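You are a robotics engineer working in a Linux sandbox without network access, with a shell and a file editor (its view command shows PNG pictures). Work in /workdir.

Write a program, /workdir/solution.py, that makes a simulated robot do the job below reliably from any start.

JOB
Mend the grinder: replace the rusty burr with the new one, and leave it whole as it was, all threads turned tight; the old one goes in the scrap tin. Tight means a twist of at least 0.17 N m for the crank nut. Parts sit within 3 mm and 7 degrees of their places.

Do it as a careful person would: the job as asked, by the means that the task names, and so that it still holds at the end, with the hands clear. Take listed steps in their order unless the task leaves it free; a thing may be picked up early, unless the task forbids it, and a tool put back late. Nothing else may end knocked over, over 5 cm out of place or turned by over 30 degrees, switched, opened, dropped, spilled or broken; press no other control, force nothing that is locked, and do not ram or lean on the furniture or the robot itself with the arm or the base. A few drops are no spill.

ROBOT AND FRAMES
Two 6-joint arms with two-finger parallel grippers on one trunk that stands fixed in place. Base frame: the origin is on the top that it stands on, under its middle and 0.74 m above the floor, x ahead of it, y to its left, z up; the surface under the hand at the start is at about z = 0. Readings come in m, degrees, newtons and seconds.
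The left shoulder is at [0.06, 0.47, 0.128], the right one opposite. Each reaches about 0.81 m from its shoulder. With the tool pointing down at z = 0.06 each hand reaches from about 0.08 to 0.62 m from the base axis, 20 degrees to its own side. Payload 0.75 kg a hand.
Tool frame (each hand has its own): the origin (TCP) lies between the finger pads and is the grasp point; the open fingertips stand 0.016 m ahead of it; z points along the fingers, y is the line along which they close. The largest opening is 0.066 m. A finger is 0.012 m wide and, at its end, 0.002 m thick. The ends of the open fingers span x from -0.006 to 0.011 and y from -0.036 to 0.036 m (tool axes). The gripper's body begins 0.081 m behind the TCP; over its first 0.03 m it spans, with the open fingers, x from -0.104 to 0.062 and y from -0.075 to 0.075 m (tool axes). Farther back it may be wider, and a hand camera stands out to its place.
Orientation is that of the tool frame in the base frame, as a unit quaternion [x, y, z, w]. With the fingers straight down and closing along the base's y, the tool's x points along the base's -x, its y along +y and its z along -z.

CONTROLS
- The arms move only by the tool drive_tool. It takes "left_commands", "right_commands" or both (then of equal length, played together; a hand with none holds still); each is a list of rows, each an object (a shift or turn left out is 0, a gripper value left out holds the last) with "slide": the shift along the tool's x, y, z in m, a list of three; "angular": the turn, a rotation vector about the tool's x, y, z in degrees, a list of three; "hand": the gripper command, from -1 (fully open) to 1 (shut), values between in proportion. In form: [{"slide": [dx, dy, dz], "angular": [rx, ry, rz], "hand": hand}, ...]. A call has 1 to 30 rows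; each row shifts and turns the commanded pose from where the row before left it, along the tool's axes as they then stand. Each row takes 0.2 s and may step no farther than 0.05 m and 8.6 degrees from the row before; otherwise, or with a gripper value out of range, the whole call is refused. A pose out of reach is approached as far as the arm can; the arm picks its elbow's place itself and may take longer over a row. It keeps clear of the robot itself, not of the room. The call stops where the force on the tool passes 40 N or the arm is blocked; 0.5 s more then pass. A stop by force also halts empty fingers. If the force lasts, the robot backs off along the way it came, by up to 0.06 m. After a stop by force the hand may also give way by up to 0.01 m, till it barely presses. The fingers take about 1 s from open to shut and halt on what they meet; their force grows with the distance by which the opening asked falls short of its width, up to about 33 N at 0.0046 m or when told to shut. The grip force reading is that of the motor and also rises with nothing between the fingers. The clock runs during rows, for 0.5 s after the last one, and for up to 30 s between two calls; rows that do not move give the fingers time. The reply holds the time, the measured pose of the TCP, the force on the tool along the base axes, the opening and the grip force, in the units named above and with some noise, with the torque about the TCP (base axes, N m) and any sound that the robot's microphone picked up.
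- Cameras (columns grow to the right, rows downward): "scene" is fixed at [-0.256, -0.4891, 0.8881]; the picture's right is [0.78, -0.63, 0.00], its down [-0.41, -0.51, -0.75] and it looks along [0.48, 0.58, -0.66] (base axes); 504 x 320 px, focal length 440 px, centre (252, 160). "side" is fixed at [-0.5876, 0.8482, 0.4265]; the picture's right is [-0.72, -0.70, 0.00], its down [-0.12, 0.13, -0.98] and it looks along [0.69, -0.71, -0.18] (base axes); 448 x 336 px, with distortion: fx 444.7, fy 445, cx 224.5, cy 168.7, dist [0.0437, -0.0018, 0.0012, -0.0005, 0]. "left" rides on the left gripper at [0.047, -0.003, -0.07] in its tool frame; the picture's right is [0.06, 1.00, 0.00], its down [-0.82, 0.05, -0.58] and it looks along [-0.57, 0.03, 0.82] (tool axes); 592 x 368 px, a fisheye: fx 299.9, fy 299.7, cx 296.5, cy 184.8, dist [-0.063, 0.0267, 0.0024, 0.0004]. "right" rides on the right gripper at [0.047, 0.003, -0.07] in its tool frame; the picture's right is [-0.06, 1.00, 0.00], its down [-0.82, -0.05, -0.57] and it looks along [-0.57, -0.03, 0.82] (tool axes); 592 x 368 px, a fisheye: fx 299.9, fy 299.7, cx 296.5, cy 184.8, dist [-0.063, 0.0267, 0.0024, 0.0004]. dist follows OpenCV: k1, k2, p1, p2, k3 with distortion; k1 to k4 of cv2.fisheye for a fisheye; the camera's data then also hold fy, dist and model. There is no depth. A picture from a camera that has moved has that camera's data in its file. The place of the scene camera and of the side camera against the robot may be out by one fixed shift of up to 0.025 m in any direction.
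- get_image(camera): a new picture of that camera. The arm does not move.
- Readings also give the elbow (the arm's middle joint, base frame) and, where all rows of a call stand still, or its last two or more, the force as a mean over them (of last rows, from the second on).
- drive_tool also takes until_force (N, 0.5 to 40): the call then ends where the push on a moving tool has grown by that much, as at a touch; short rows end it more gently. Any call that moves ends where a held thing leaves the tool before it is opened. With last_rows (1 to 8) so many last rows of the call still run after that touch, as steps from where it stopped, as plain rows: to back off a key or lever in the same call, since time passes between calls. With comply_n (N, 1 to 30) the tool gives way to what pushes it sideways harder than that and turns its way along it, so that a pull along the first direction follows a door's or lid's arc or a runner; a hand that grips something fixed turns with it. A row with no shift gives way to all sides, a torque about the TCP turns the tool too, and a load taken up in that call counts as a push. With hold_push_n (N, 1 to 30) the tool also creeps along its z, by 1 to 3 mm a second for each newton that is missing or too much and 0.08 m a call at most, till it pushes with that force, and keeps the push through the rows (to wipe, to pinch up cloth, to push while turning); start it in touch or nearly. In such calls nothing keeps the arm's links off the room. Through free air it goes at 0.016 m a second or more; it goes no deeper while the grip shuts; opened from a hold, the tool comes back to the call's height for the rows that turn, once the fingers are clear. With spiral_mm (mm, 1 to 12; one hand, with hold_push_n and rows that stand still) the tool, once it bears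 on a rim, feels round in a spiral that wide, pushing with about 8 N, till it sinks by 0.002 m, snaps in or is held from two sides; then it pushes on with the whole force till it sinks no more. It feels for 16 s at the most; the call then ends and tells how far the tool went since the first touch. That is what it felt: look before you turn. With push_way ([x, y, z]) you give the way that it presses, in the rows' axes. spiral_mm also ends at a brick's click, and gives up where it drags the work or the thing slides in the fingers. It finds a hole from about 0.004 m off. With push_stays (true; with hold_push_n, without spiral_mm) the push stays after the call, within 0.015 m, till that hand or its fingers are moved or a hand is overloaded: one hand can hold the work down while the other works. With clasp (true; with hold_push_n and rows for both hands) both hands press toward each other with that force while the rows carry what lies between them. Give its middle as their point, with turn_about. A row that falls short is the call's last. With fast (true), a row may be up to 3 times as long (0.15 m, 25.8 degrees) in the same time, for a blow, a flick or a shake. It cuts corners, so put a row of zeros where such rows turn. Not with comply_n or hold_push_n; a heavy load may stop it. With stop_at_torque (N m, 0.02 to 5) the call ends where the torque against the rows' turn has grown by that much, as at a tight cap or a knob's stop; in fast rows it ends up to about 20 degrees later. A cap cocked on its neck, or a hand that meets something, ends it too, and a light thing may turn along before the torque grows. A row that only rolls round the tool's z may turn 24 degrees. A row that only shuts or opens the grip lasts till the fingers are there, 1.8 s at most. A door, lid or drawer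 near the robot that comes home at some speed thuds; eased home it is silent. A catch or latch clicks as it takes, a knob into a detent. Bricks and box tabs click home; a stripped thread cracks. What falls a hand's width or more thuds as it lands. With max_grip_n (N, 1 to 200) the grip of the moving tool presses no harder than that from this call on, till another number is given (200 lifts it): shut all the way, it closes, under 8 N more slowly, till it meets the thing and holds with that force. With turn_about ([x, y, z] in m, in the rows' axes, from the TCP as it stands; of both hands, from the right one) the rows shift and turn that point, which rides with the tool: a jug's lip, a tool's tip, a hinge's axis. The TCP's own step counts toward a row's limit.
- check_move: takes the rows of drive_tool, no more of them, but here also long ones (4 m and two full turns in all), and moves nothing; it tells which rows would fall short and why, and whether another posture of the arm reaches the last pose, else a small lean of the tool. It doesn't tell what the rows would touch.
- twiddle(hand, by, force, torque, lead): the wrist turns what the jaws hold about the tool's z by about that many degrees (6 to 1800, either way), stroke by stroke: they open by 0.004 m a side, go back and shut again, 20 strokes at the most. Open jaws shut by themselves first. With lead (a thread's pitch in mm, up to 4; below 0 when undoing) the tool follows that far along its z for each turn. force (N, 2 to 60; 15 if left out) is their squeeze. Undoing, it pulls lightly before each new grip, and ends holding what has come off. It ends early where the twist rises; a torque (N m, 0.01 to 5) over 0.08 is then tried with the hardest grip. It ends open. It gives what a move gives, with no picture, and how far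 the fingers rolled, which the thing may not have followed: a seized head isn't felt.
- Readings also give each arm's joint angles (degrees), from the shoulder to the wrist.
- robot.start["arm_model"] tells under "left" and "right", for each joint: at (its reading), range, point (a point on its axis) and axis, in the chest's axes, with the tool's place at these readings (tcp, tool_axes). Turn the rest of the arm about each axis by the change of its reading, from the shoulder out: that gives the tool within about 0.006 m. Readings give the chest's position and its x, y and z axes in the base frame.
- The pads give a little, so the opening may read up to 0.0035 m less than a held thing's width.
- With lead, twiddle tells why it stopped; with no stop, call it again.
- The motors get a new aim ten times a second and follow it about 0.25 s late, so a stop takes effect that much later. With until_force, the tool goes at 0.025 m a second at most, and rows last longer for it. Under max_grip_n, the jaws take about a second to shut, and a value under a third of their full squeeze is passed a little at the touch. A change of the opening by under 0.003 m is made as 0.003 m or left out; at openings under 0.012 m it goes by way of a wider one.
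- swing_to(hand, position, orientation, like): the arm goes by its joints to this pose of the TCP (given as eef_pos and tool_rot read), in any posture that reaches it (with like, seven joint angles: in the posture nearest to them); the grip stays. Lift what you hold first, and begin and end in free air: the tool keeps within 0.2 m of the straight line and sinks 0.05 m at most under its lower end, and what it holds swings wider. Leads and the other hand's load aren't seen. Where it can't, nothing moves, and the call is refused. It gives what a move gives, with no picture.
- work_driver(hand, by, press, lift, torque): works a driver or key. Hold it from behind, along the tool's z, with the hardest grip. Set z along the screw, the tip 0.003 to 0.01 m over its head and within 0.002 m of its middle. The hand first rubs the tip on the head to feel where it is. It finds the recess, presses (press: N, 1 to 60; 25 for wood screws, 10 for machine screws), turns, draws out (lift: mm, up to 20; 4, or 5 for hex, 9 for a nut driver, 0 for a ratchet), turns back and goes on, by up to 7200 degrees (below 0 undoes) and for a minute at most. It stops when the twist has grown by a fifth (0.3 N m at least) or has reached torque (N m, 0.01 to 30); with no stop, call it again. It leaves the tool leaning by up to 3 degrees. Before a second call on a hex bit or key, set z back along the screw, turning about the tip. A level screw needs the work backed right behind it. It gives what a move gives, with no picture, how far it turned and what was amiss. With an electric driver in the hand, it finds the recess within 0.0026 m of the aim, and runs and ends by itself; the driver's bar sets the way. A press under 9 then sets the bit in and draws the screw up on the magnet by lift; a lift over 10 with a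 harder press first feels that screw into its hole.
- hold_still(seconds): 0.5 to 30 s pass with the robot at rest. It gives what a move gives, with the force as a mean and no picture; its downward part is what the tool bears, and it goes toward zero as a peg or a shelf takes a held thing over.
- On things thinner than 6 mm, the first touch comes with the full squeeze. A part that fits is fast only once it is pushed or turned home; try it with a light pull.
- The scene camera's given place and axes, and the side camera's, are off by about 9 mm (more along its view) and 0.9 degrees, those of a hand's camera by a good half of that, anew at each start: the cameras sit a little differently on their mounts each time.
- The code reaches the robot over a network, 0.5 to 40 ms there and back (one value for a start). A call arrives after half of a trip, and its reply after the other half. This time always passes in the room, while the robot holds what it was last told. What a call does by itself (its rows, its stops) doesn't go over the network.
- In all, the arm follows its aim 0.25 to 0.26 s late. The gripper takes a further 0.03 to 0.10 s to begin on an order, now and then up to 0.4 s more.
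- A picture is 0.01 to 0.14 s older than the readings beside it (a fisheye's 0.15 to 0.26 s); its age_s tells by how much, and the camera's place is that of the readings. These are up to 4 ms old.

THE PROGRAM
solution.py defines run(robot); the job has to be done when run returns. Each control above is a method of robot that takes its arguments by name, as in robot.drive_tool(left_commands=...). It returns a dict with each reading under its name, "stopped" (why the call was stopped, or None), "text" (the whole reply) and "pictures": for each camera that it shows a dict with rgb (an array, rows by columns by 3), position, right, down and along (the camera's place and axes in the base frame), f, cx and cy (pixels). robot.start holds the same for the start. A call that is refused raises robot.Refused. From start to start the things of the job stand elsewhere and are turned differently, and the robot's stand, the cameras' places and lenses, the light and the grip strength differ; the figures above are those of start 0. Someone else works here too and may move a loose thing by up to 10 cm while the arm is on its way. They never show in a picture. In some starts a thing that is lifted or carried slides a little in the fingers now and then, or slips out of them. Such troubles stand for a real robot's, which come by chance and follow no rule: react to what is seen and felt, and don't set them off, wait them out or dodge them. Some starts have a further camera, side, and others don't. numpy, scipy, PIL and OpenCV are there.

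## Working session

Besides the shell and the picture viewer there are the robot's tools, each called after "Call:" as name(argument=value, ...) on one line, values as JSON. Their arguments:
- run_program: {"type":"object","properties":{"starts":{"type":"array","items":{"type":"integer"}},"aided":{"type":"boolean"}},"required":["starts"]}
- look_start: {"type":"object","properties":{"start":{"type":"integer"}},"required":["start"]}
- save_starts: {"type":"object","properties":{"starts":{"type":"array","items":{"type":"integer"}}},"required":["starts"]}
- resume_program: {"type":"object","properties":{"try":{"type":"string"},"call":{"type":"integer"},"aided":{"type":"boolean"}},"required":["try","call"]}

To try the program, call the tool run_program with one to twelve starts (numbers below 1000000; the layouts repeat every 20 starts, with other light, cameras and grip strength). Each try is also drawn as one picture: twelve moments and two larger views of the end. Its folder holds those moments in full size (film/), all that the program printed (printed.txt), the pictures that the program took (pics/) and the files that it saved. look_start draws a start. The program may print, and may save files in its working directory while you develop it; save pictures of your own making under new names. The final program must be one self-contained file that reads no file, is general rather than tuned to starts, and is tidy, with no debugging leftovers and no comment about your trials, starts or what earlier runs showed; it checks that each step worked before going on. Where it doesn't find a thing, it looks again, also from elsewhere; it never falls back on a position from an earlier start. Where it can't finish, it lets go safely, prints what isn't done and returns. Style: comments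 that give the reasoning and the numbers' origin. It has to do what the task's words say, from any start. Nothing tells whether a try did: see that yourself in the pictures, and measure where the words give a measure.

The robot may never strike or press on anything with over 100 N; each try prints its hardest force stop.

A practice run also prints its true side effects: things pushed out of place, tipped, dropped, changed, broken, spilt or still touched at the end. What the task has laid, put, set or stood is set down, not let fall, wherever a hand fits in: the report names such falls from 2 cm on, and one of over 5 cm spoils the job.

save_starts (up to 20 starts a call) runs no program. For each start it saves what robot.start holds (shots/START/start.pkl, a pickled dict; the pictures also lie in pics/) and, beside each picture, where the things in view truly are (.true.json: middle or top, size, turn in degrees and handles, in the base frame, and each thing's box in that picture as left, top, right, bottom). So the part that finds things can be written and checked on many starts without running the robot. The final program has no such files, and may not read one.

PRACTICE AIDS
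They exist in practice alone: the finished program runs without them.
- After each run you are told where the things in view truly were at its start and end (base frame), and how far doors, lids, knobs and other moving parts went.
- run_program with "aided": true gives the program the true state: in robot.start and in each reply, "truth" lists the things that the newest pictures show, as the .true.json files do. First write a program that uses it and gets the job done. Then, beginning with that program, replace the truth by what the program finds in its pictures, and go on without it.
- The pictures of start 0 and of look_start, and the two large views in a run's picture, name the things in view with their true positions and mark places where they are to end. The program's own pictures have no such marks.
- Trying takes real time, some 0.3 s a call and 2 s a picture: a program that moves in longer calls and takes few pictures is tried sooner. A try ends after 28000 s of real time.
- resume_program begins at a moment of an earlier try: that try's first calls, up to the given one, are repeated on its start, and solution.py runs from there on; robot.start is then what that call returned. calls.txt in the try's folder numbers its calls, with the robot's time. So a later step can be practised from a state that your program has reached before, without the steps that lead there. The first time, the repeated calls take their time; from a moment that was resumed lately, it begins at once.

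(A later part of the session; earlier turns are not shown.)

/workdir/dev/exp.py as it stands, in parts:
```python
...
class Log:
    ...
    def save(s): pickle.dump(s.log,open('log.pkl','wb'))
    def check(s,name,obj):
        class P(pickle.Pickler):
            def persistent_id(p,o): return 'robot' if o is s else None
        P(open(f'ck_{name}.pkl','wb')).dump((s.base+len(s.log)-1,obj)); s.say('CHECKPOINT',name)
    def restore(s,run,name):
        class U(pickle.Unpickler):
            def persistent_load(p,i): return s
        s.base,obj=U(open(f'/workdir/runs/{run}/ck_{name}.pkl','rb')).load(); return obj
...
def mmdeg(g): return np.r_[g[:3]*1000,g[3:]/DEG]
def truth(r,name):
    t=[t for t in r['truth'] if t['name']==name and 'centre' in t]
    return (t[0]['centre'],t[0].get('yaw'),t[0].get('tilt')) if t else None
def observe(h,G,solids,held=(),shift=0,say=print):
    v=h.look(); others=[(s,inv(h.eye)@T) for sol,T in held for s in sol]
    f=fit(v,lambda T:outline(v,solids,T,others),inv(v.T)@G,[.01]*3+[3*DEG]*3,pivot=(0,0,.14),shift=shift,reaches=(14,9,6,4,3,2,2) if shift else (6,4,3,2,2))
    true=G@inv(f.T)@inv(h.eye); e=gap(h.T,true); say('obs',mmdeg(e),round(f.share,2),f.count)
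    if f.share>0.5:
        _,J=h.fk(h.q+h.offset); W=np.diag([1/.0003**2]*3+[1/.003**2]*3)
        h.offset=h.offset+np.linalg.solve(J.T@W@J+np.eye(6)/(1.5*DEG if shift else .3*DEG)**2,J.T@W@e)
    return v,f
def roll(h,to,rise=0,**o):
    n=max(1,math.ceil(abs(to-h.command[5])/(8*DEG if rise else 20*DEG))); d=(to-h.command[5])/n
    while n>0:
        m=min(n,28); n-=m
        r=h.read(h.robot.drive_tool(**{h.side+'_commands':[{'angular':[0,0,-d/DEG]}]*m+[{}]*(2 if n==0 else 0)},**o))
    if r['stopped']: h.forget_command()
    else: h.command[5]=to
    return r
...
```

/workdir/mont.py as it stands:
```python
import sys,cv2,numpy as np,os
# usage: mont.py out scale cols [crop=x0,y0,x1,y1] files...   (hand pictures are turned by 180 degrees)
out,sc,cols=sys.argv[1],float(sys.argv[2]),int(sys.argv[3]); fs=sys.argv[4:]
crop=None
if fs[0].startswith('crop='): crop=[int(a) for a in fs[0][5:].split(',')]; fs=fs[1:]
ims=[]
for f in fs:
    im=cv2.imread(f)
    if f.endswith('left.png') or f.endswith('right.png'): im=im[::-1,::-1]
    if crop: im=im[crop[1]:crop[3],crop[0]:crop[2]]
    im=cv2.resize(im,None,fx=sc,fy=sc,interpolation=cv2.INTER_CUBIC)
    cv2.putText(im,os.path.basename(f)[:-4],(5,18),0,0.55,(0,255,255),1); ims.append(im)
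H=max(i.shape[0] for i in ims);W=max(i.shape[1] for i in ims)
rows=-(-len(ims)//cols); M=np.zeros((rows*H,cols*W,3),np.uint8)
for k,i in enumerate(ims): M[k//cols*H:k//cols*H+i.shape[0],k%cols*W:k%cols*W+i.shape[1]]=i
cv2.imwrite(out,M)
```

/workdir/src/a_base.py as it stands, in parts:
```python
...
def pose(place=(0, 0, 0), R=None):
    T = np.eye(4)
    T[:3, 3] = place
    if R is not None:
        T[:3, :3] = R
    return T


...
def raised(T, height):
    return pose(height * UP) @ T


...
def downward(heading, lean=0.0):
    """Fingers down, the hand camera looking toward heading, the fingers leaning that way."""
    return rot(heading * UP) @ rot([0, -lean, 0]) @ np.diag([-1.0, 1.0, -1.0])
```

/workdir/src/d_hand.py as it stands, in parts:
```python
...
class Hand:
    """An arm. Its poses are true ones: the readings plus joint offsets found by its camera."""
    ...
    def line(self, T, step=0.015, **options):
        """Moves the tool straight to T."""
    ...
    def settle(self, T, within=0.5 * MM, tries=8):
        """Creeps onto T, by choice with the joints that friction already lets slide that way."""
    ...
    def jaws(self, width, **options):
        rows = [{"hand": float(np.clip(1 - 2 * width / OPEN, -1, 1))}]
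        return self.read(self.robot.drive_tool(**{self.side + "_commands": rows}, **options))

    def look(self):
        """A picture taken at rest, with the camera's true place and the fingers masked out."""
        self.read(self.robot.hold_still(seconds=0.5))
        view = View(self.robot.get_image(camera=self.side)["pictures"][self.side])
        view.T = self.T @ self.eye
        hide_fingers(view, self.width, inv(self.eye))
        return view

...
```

```bash
cd /workdir; ls runs; cat runs/010*/out.txt
```

```text
002_start0
003_start0
004_start0
004_start4
005_start0
005_start4
006_start0
006_start4
007_start0
008_start0
009_start0
010_start0
[65] above 116.8 [ 0.4   0.54 15.62  0.31  0.06  0.21] -11 0.0234 [-1.  -0.7  2.6] None
[68] down 120.1 [ 2.29 -5.05  5.15 -1.4  -0.57  1.21] -9 0.0234 [-5.  12.9 34.2] None
[69] truth [('crank nut', ([0.115, 0.17, 0.012], 163.0, 1))]
[74] truth [('crank nut', ([0.115, 0.171, 0.007], 165.0, 0))]
[78] obs [-0.37  0.09 -0.33 -0.15  0.1  -0.13] 0.95 356
[81] obs [ 0.18 -0.25  0.63  0.11 -0.05 -0.04] 0.93 259
[84] obs [ 0.2  -0.05 -0.31  0.23 -0.03  0.09] 0.89 270
[86] shut 137.5 [-0.53  0.22 -0.59 -0.24 -0.16 -0.02] -28 0.0211 [ 5.3 -9.1  1.4] None
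[88] CHECKPOINT crank_held
[89] lift 139.6 [-0.42  0.14 -1.28  0.27  0.08 -0.  ] -28 0.0211 [-2.1  6.9 -4.5] None
[90] truth [('grinder crank', ([0.245, 0.058, 0.193], -90.0, 1)), ('grinder hopper', ([0.245, 0.1, 0.138], -90.0, 0))]
[91] lift 140.7 [-0.22  0.26 -2.77  0.41  0.04  0.06] -28 0.0211 [ 0.9 -0.9 -4.9] None
[92] truth [('grinder crank', ([0.245, 0.058, 0.196], -90.0, 1)), ('grinder hopper', ([0.245, 0.1, 0.138], -90.0, 0))]
[93] lift 141.9 [-0.41 -0.54 -0.7   0.14  0.08  0.09] -28 0.0211 [-0.1  1.2 -4.8] None
[94] truth [('grinder crank', ([0.245, 0.057, 0.204], -90.0, 1)), ('grinder hopper', ([0.245, 0.1, 0.138], -90.0, 0))]
[95] lift 142.8 [-0.38  0.09 -2.19  0.32  0.11  0.1 ] -28 0.0211 [ 0.4 -0.4 -4.7] None
[96] truth [('grinder crank', ([0.245, 0.058, 0.207], -90.0, 1)), ('grinder hopper', ([0.245, 0.1, 0.138], -90.0, 0))]
[97] lift 144.6 [-0.97  0.32 -1.96  0.37  0.04 -0.03] -28 0.0211 [ 0.2 -1.  -5.5] None
[98] truth [('grinder crank', ([0.244, 0.058, 0.222], -90.0, 1)), ('grinder hopper', ([0.245, 0.1, 0.138], -90.0, 0))]
[101] above 152.4 [-0.97 -2.37 16.57 -0.49 -0.34 -0.24] -61 0.0211 [1.3 0.8 1.8] None
[104] down 155.7 [-0.6  -2.42 -1.84 -0.36 -0.16 -0.2 ] -61 0.0211 [-5.6  0.5 20.3] None
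[105] truth [('grinder crank', ([0.299, 0.285, 0.02], -90.0, 0))]
[110] truth [('grinder crank', ([0.299, 0.285, 0.02], -90.0, 0))]
[114] obs [-0.19  0.31 -0.65 -0.26  0.02 -0.1 ] 0.96 261
[117] obs [ 0.25 -0.09  0.54 -0.07  0.29 -0.52] 0.89 156
[120] obs [-0.22 -0.06  0.12  0.19 -0.75  0.37] 0.9 192
[123] obs [ 0.12 -0.24 -0.5  -0.06  0.48 -0.55] 0.84 181
[127] obs [ 0.31  0.1   0.38  0.3   0.29 -0.32] 0.77 133
[136] shut 187.5 [ 0.57 -1.03  0.07 -0.45  0.07 -0.27] -31 0.0216 [-1.1 -2.1 -0.5] None
[138] CHECKPOINT hopper_held
[139] lift 189.6 [-0.45 -0.5  -1.39  0.06  0.05 -0.01] -31 0.0216 [ 0.6  1.1 -7.9] None
[140] truth [('rusty burr', ([0.245, 0.1, 0.108], -90.0, 0)), ('grinder hopper', ([0.245, 0.101, 0.142], -90.0, 1))]
[141] lift 190.8 [-0.32 -0.7  -2.92  0.22  0.06 -0.01] -30 0.0216 [ 1.5 -0.3 -7.8] None
[142] truth [('rusty burr', ([0.245, 0.1, 0.108], -90.0, 0)), ('grinder hopper', ([0.245, 0.101, 0.145], -90.0, 1))]
[143] lift 192.3 [-0.52 -0.72 -3.84  0.52  0.23 -0.15] -30 0.0216 [ 1.  -3.9 -8.9] None
[144] truth [('rusty burr', ([0.245, 0.1, 0.108], -90.0, 0)), ('grinder hopper', ([0.245, 0.101, 0.154], -90.0, 1))]
[145] lift 194.3 [ 0.32 -0.38 -4.03  0.68  0.24  0.06] -30 0.0216 [ 0.3 -3.4 -8.9] None
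[146] truth [('rusty burr', ([0.245, 0.1, 0.108], -90.0, 0)), ('grinder hopper', ([0.245, 0.101, 0.169], -90.0, 1))]
[147] lift 196.2 [ 0.26  0.9  -4.54  0.88  0.2   0.16] -30 0.0216 [-0.6 -0.3 -7.4] None
[148] truth [('rusty burr', ([0.245, 0.1, 0.108], -90.0, 0)), ('grinder hopper', ([0.245, 0.102, 0.183], -89.0, 1))]
[149] lift 198.6 [ 0.65 -0.34 -2.97  0.41  0.04 -0.11] -30 0.0216 [-0.5 -0.2 -7.2] None
[150] truth [('rusty burr', ([0.245, 0.1, 0.108], -90.0, 0)), ('grinder hopper', ([0.245, 0.101, 0.205], -90.0, 1))]
[151] lift 201.3 [ 0.3  -0.08 -1.97  0.32  0.16 -0.12] -29 0.0216 [-4.7  6.5 -7.2] None
[152] truth [('rusty burr', ([0.245, 0.1, 0.108], -90.0, 0)), ('grinder hopper', ([0.245, 0.1, 0.236], -90.0, 1))]
[160] above 211.9 [ 1.59 -1.97 16.22 -0.44 -0.38  0.36] -60 0.0214 [ 2.5 -1.2  2.3] None
[163] down 215.2 [  0.55 -10.08   1.41  -2.42  -0.37   0.  ] -62 0.0212 [-7.2 -1.  26.9] None
[164] truth [('grinder hopper', ([0.171, 0.36, 0.042], -74.0, 43))]
[169] truth [('grinder hopper', ([0.171, 0.366, 0.042], -75.0, 34))]
[173] obs [ 0.14  0.21 -0.25 -0.25 -0.04  0.64] 0.84 185
[176] obs [-0.53 -0.35  0.23 -0.14 -0.17  0.05] 0.9 165
[179] obs [ 0.19 -0.04  0.37 -0.02 -0.22  0.08] 0.82 163
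[182] obs [ 0.2   0.57 -0.36 -0.21 -0.61  0.14] 0.69 174
[185] obs [ 0.23  0.25  0.72  0.51 -0.26 -0.04] 0.71 154
[188] obs [-0.29 -0.81  0.    0.01  0.56  0.19] 0.73 176
[191] obs [ 0.07  0.15 -0.13  0.16  0.15 -0.17] 0.7 194
[191] CHECKPOINT bare
```

```bash
cd /workdir; P=runs/010_start0/pics; ls $P/*left.png | wc -l; F=($(ls $P/*left.png)); python3 mont.py v/a.png 0.8 4 ${F[@]:1:20};  python3 mont.py v/b.png 0.8 4 ${F[@]:21:30}
```

```text
44
```

View /workdir/v/a.png

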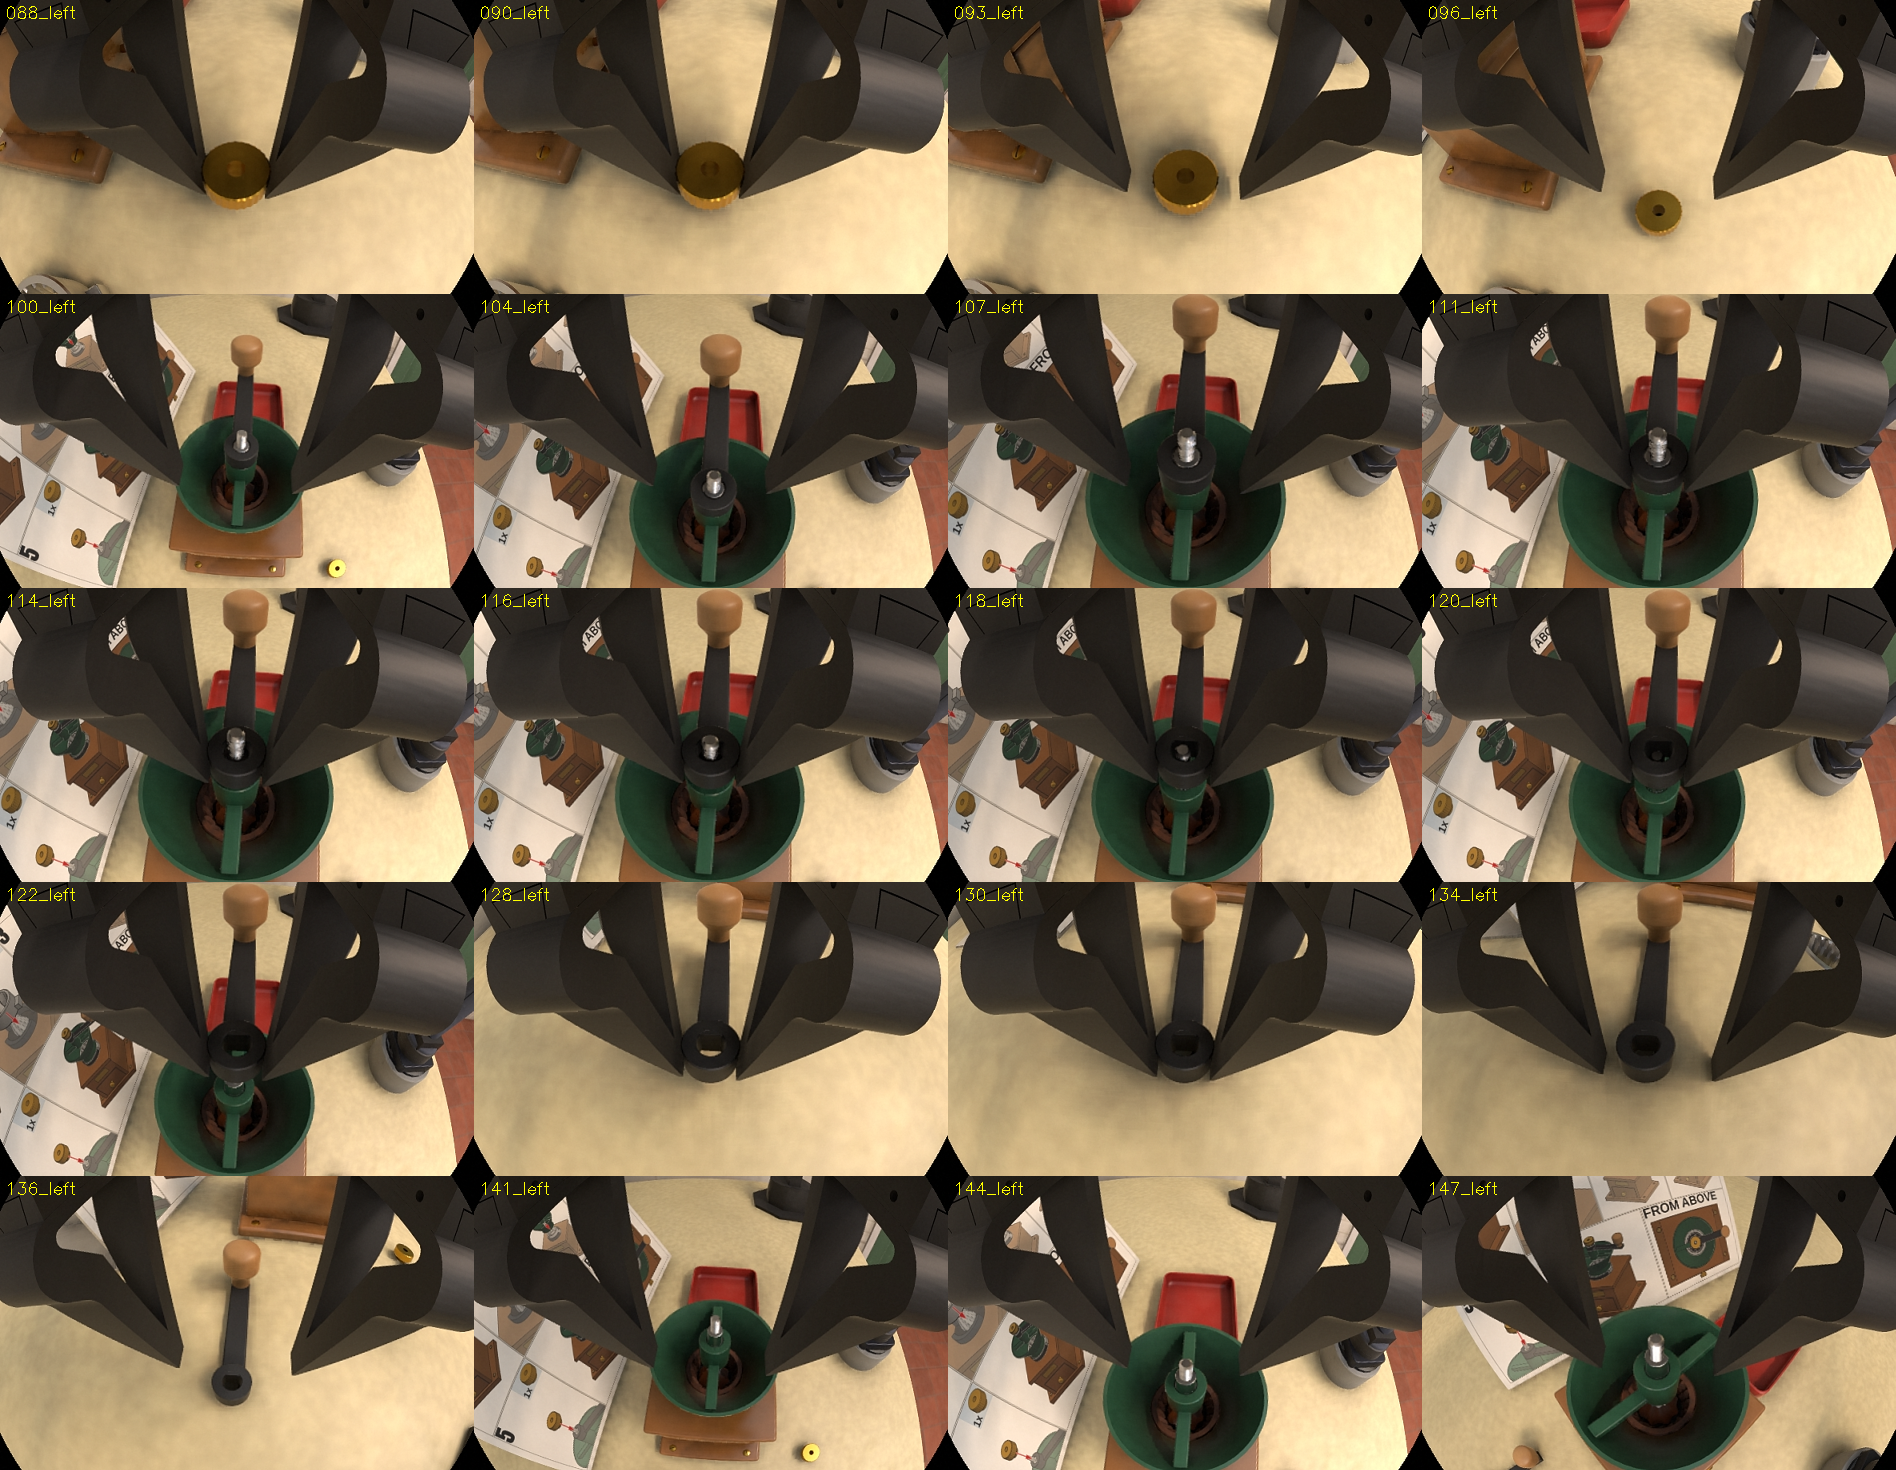

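View /workdir/v/b.png

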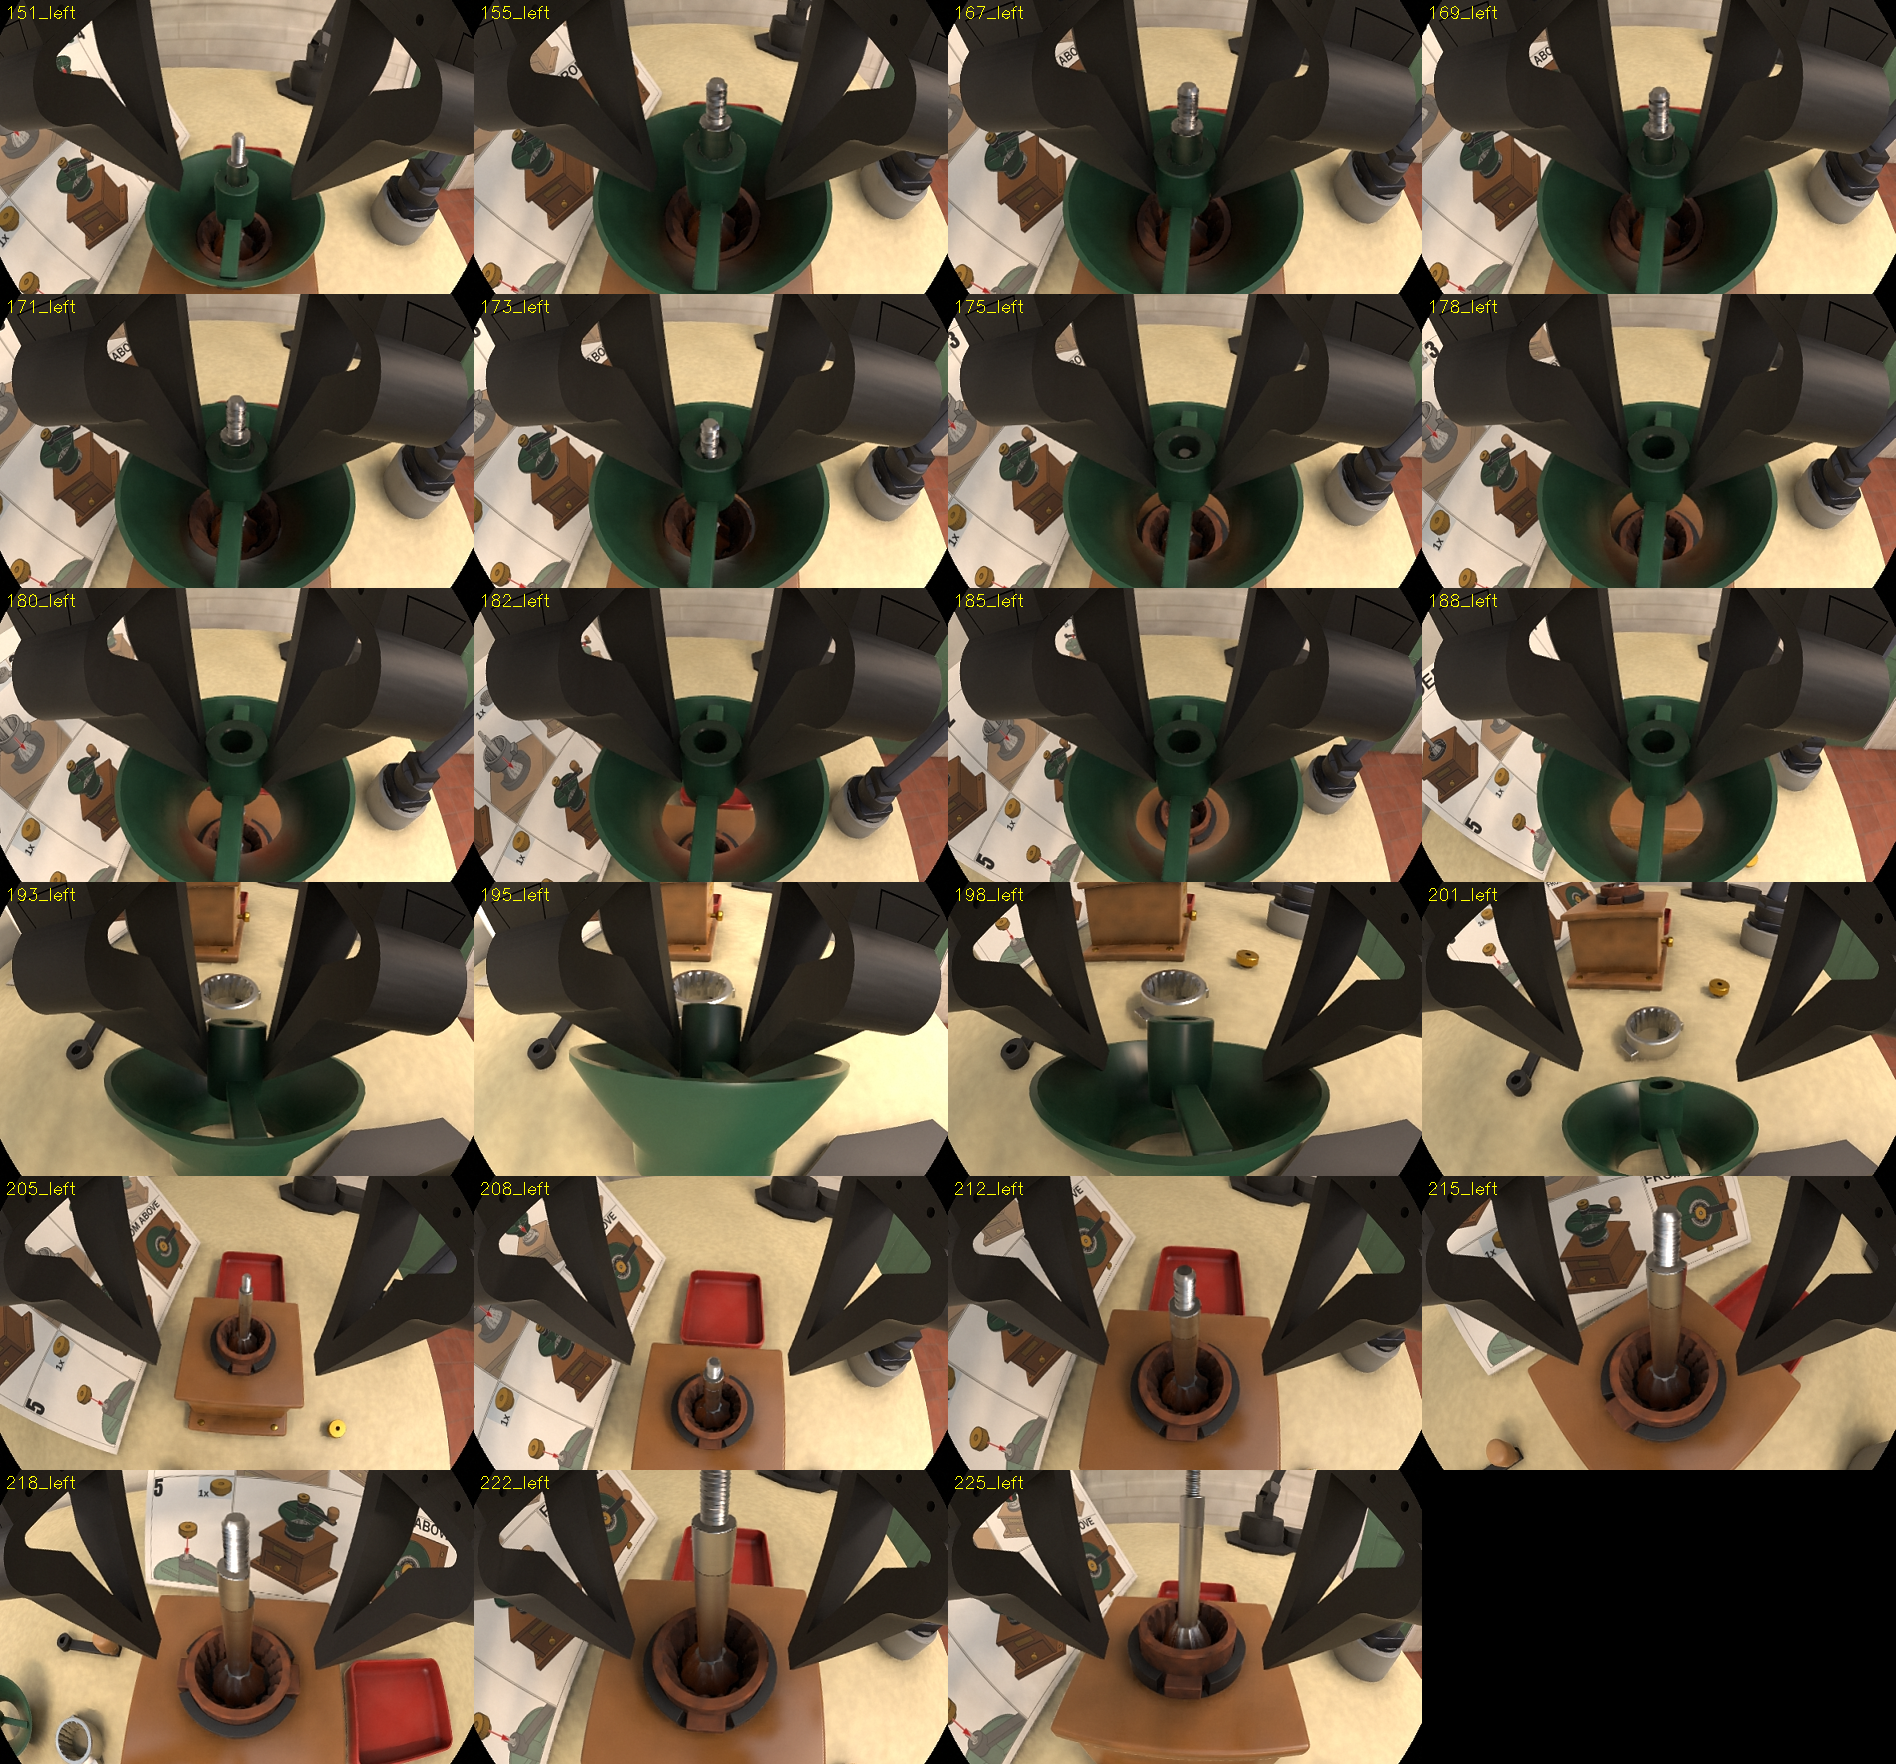

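```bash
cd /workdir; P=runs/010_start0/pics; python3 mont.py v/a.png 2.4 3 crop=166,0,426,368 $P/215_left.png $P/218_left.png $P/222_left.png;  python3 mont.py v/b.png 4 3 crop=220,80,370,260 $P/198_left.png $P/201_left.png $P/134_left.png $P/128_left.png $P/175_left.png $P/144_left.png
```

```text
(no output)
```

View /workdir/v/a.png

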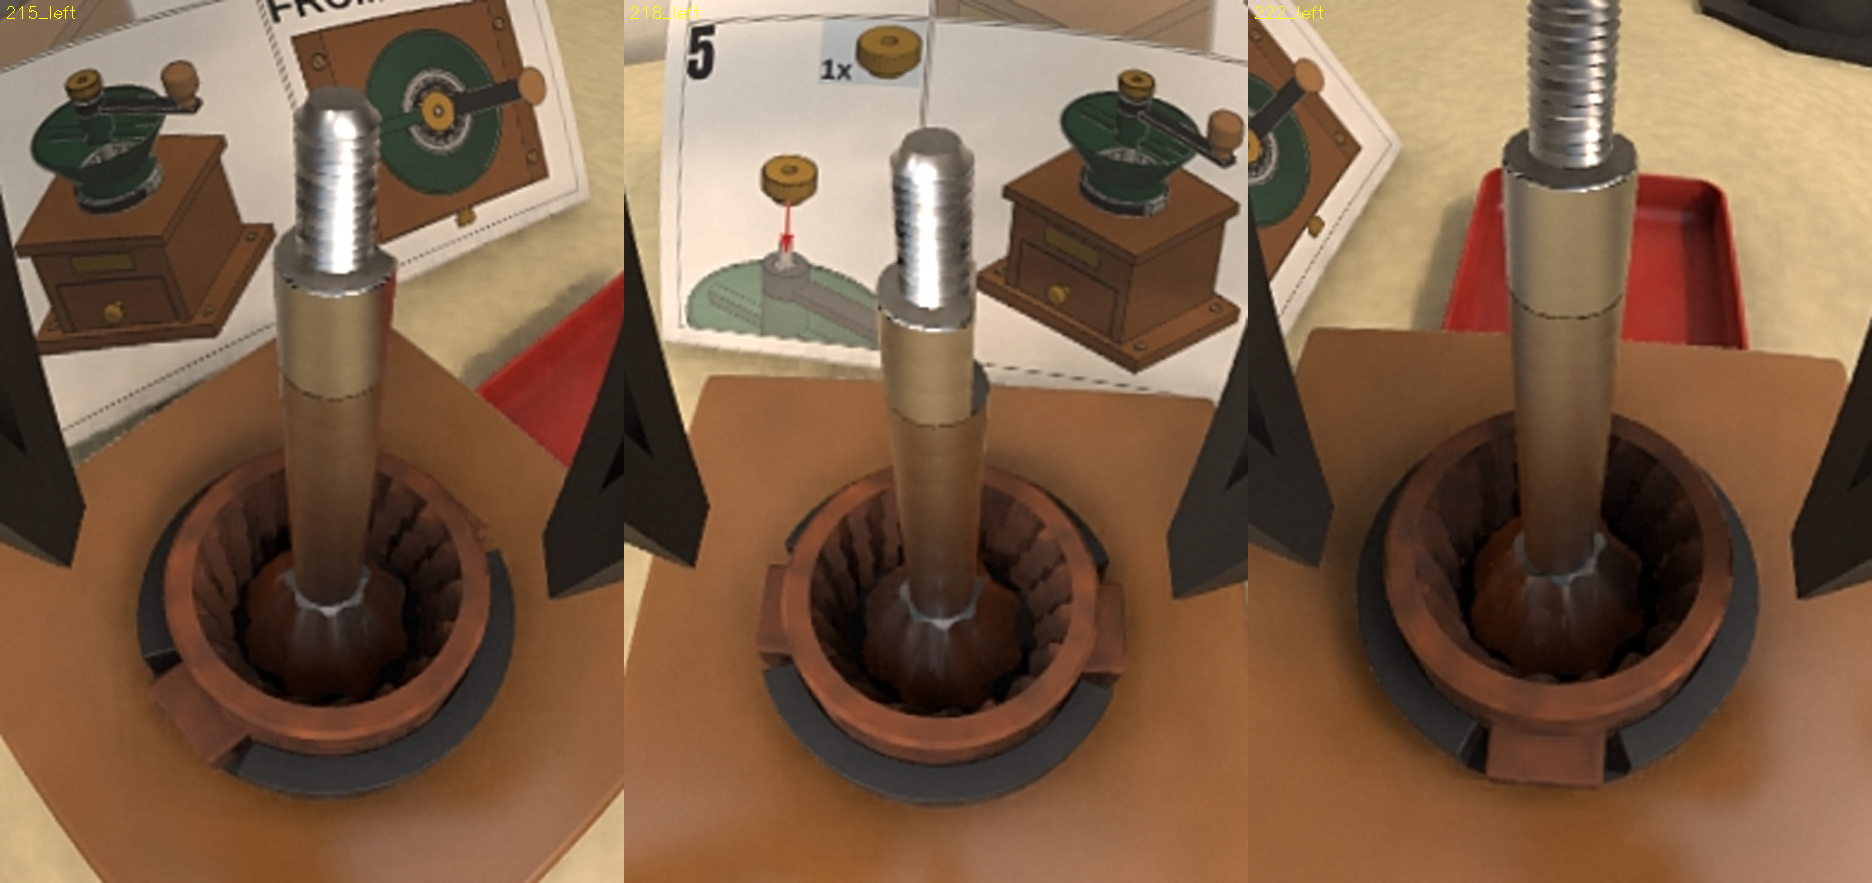

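View /workdir/v/b.png

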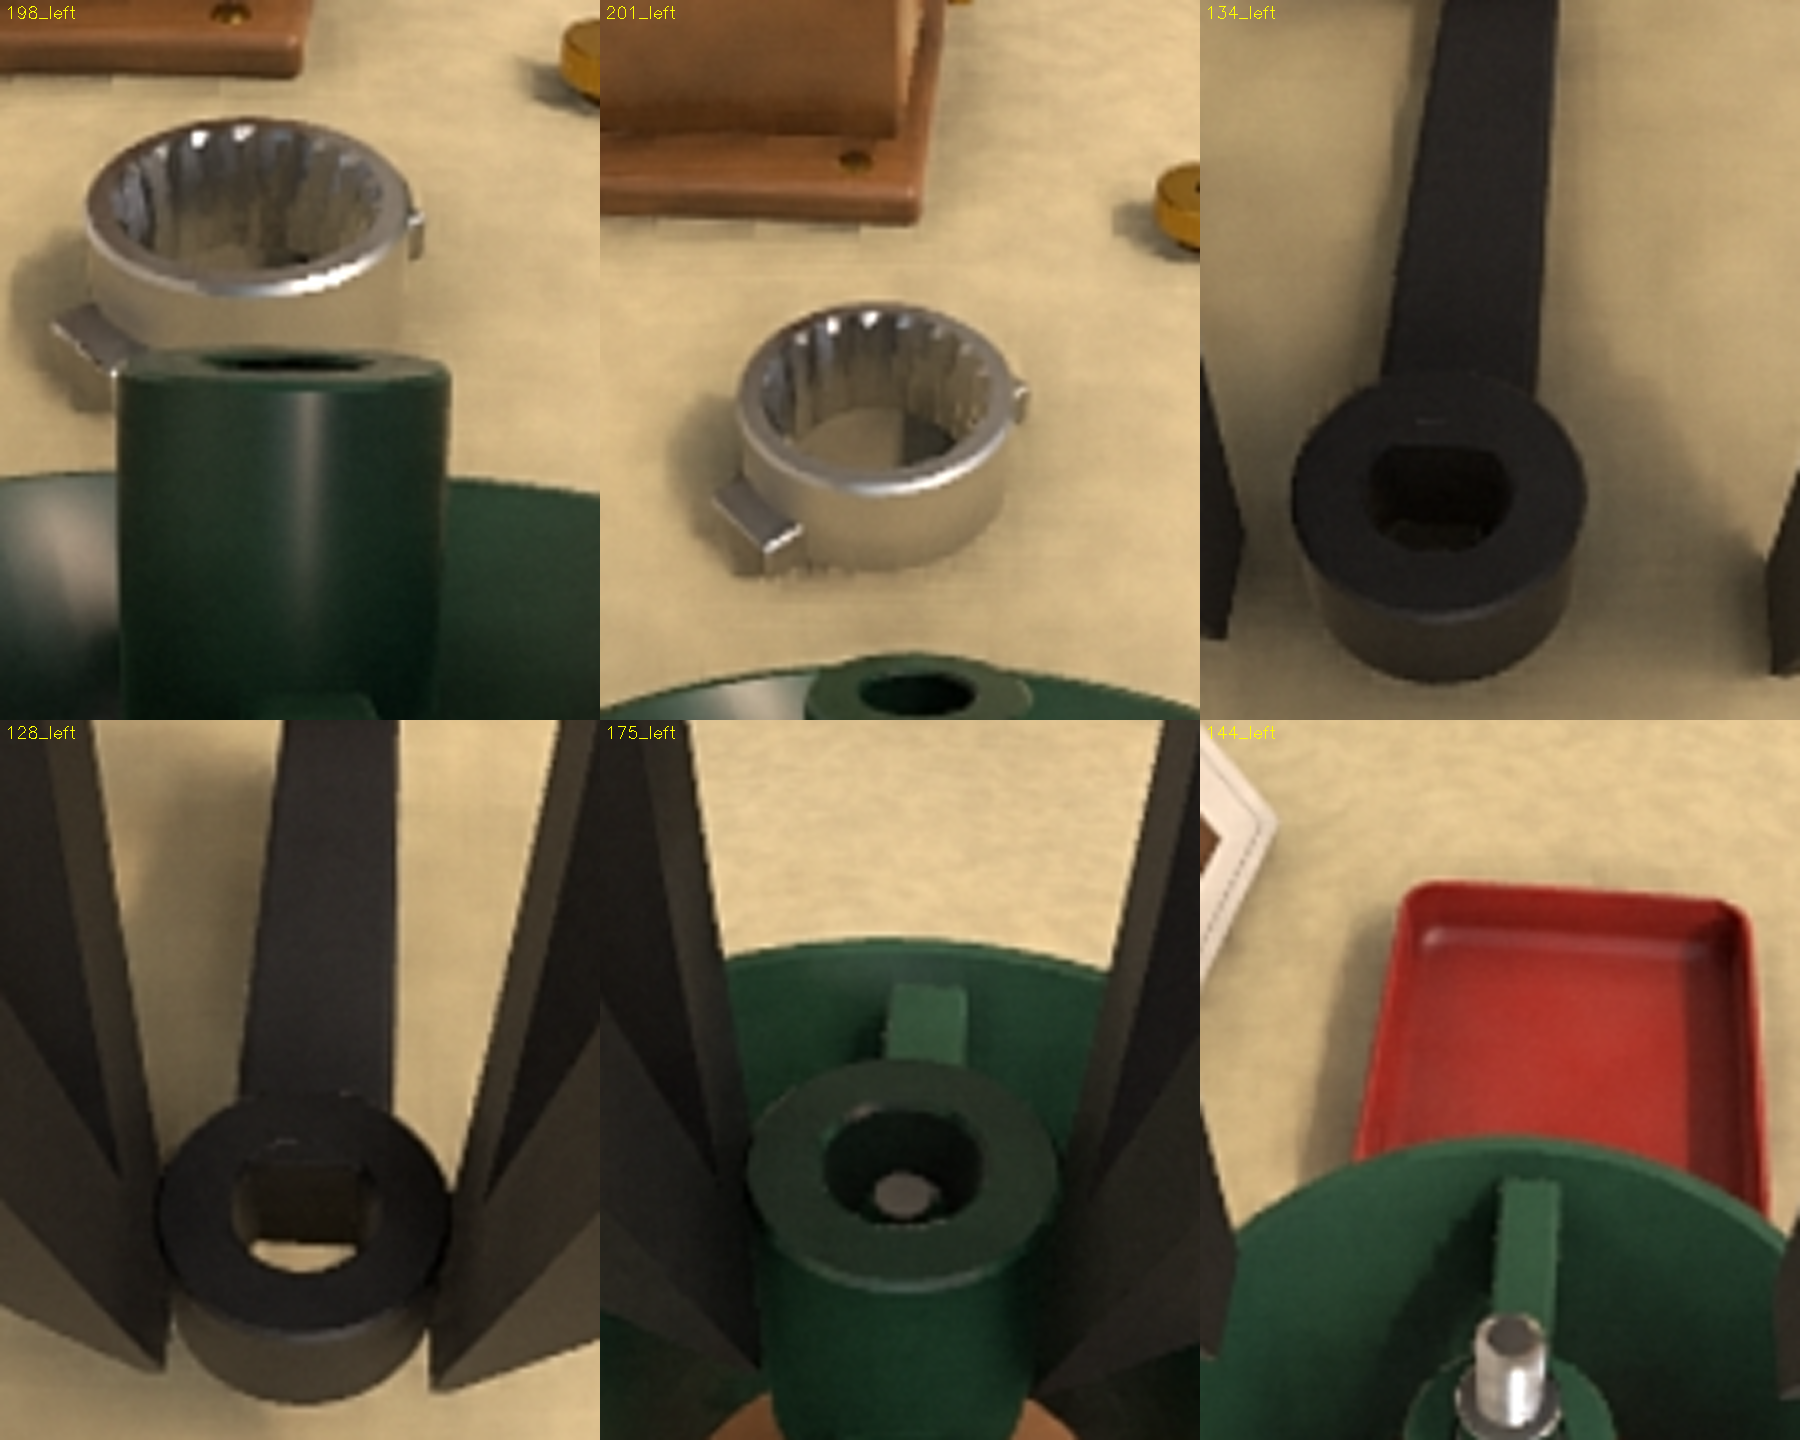

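```bash
cd /workdir; ls runs/010_start0/film; python3 - <<'E'
import cv2,glob
a=cv2.imread('runs/010_start0/film.png'); print(a.shape)
cv2.imwrite('v/a.png',a[:600])
E
```

```text
00_0s.png
01_18s.png
02_35s.png
03_54s.png
04_70s.png
05_89s.png
06_111s.png
07_132s.png
08_158s.png
09_186s.png
10_221s.png
11_248s.png
(1000, 1280, 3)
```

View /workdir/v/a.png

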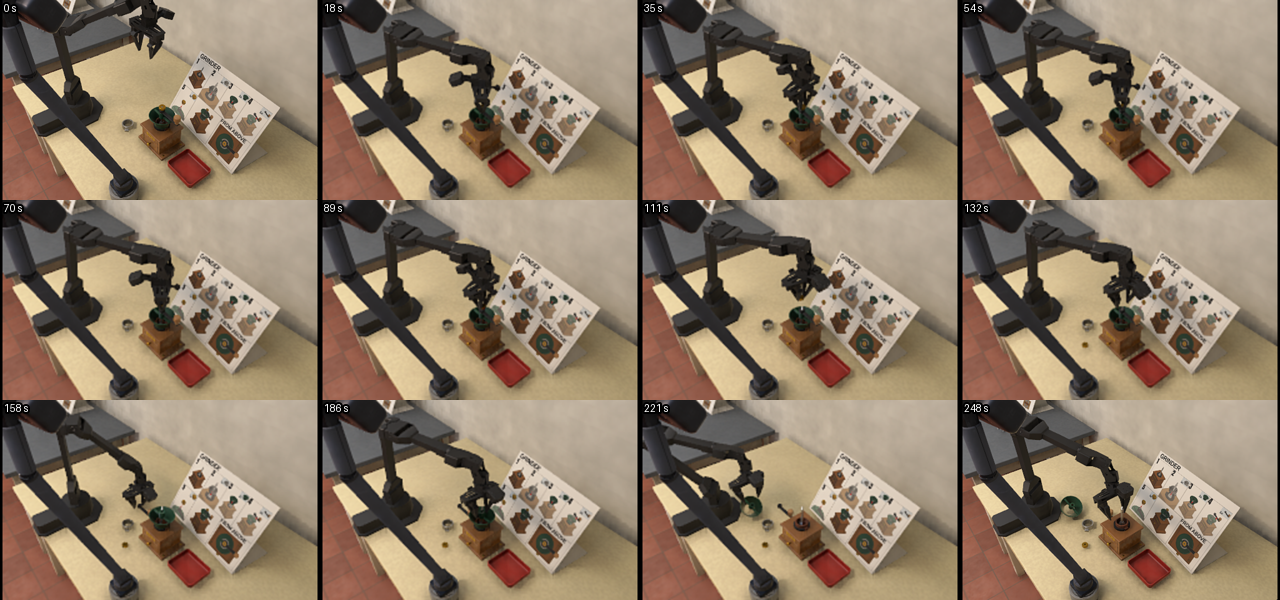

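```bash
cd /workdir; python3 - <<'E'
import cv2,glob,numpy as np
ims=[]
for f,c in (('01_18s',(245,120)),('06_111s',(245,115)),('08_158s',(210,150)),('11_248s',(245,160))):
    a=cv2.imread(f'runs/010_start0/film/{f}.png'); 
    a=a[c[1]-70:c[1]+70,c[0]-60:c[0]+60]; ims.append(cv2.resize(np.clip((a/255.)**0.6*255,0,255).astype(np.uint8),None,fx=4,fy=4,interpolation=cv2.INTER_CUBIC))
cv2.imwrite('v/a.png',np.hstack(ims))
E
```

```text
(no output)
```

View /workdir/v/a.png

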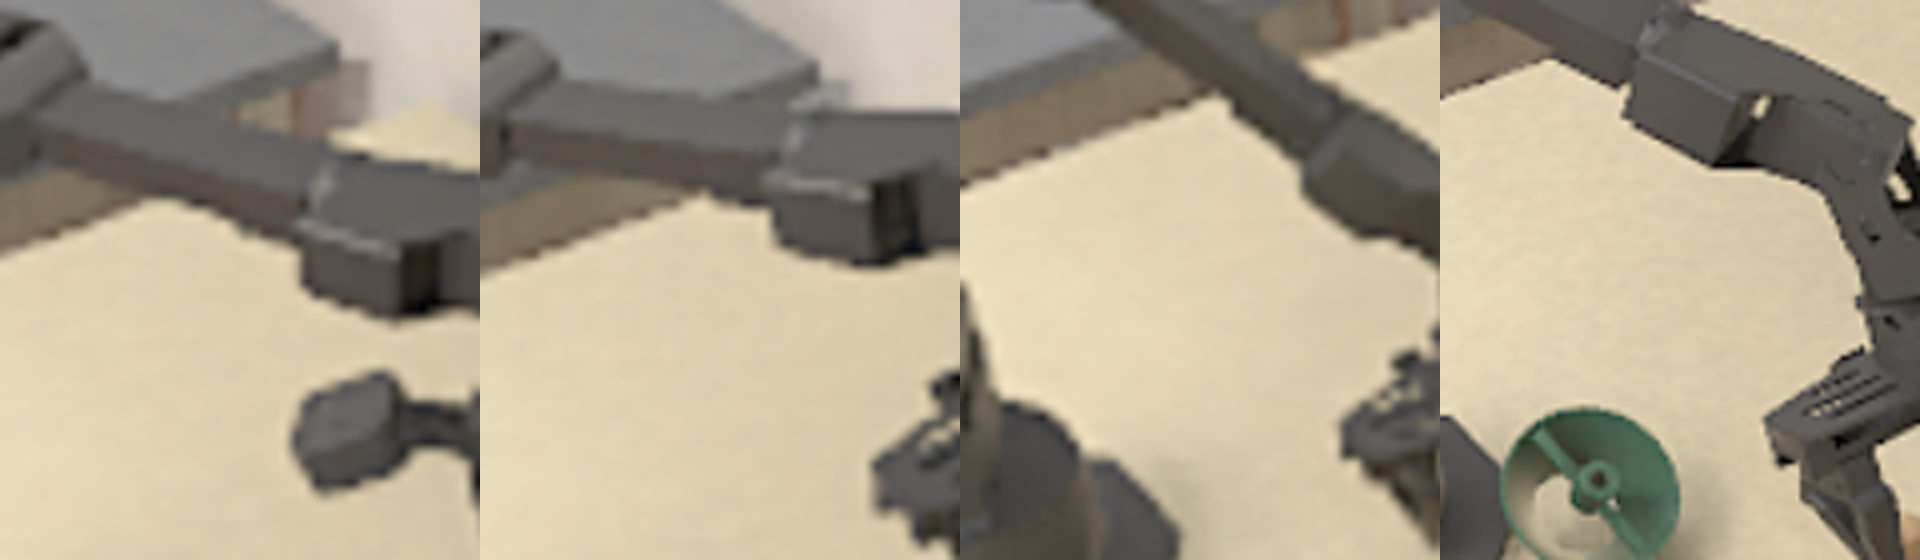

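```bash
cd /workdir; cat > solution.py <<'E'
import sys; sys.path.insert(0,'/workdir/dev')
from exp import *
def run(robot):
    R=Log(robot)
    try: main(R)
    finally: R.save()
def main(R):
    say=R.say
    h,G=R.restore('010_start0','bare'); g=G[:3,3]; side=h.side; H=-90*DEG
    R.start=pickle.load(open('/workdir/runs/009_start0/log.pkl','rb'))[0][2]; o=Hand(R,'right')
    def tr(*names):
        r=R.get_image(camera=side); say('truth',[(n,truth(r,n)) for n in names])
    def st(n,T): say(n,h.reply['t'],mmdeg(gap(T,h.T)),round(h.q[5]/DEG),h.width,h.force,h.reply['stopped'])
    def at(x,y,z,hd=H,lean=0): return pose([x,y,z],downward(hd,lean))
    def put(x,y,z,top,name,hd=H,lean=0,w=0.045):
        h.line(at(x,y,top,hd,lean),0.02); h.line(at(x,y,z+0.015,hd,lean),0.015); T=at(x,y,z,hd,lean); st('above',T); h.look()
        h.line(at(x,y,z-0.005,hd,lean),0.003); st('down',T); tr(name); h.jaws(w); h.look(); h.line(raised(h.T,0.05),0.01); tr(name); h.line(at(x,y,top,hd,lean),0.02)
    S=BODY
    T=at(g[0],g[1],.125); h.line(raised(T,.015)); h.line(T,0.005); observe(h,G,S,say=say); h.settle(T); h.jaws(0); st('shut',T); h.look()
    for dz in (0.005,0.012,0.025,0.05,0.08,0.11):
        h.line(raised(T,dz),0.003); st('lift',raised(T,dz)); tr('rusty burr')
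    h.line(at(g[0],g[1]-0.07,.235,H,10*DEG)); h.line(at(0.239,-0.068,0.13,H,10*DEG))
    put(0.239,-0.068,0.032,0.12,'rusty burr',w=0.066)
    h.line(at(g[0],g[1]-0.09,.235,H,15*DEG))
    for T in (at(g[0],g[1]+.07,.24),at(g[0],g[1],.22),at(g[0],g[1],.15),at(g[0],g[1],.15,H+45*DEG),at(g[0],g[1],.15,H+90*DEG),at(g[0],g[1],.13),at(g[0],g[1]+.03,.14,H,20*DEG)):
        h.line(T,0.015); observe(h,G,S,say=say)
    h.line(at(g[0],g[1],.24))
    b=(0.186,0.257); hb=(46-180)*DEG
    for T in (at(b[0],b[1]+.02,.2),at(*b,.12),at(*b,.08,hb+90*DEG),at(*b,.08,hb),at(*b,.05,hb)):
        h.line(T,0.02); h.look()
    T=at(*b,.028,hb); h.line(T,0.005); h.settle(T); h.look(); h.jaws(0); st('shut',T); h.look()
    h.line(raised(T,0.1)); tr('new burr'); h.line(at(*b,.24)); h.line(at(g[0],g[1],.24)); h.look()
    R.check('new_held',(h,G))
    # the other camera looks at this hand
    for P in (pose([0.245,-0.08,0.28],downward(90*DEG,55*DEG)),):
        o.line(P,0.03); o.look()
    q5=h.command[5]
    for a in (45,90,180): roll(h,q5+a*DEG); o.look(); say('pose',h.T[:3].ravel(),(o.T@o.eye)[:3].ravel())
    roll(h,q5)
    T=at(g[0],g[1],.125)
    for dz in (0.08,0.05,0.03,0.016):
        h.line(raised(T,dz),0.005); h.settle(raised(T,dz)); st('low',raised(T,dz)); tr('new burr')
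    h.line(raised(T,-0.004),0.002); st('down',T); tr('new burr'); h.jaws(0.066); tr('new burr')
    h.line(at(g[0],g[1],.16)); h.look(); h.line(at(g[0],g[1],.24)); h.look()
    R.check('new_in',(h,G,o))
E
```

```text
(no output)
```

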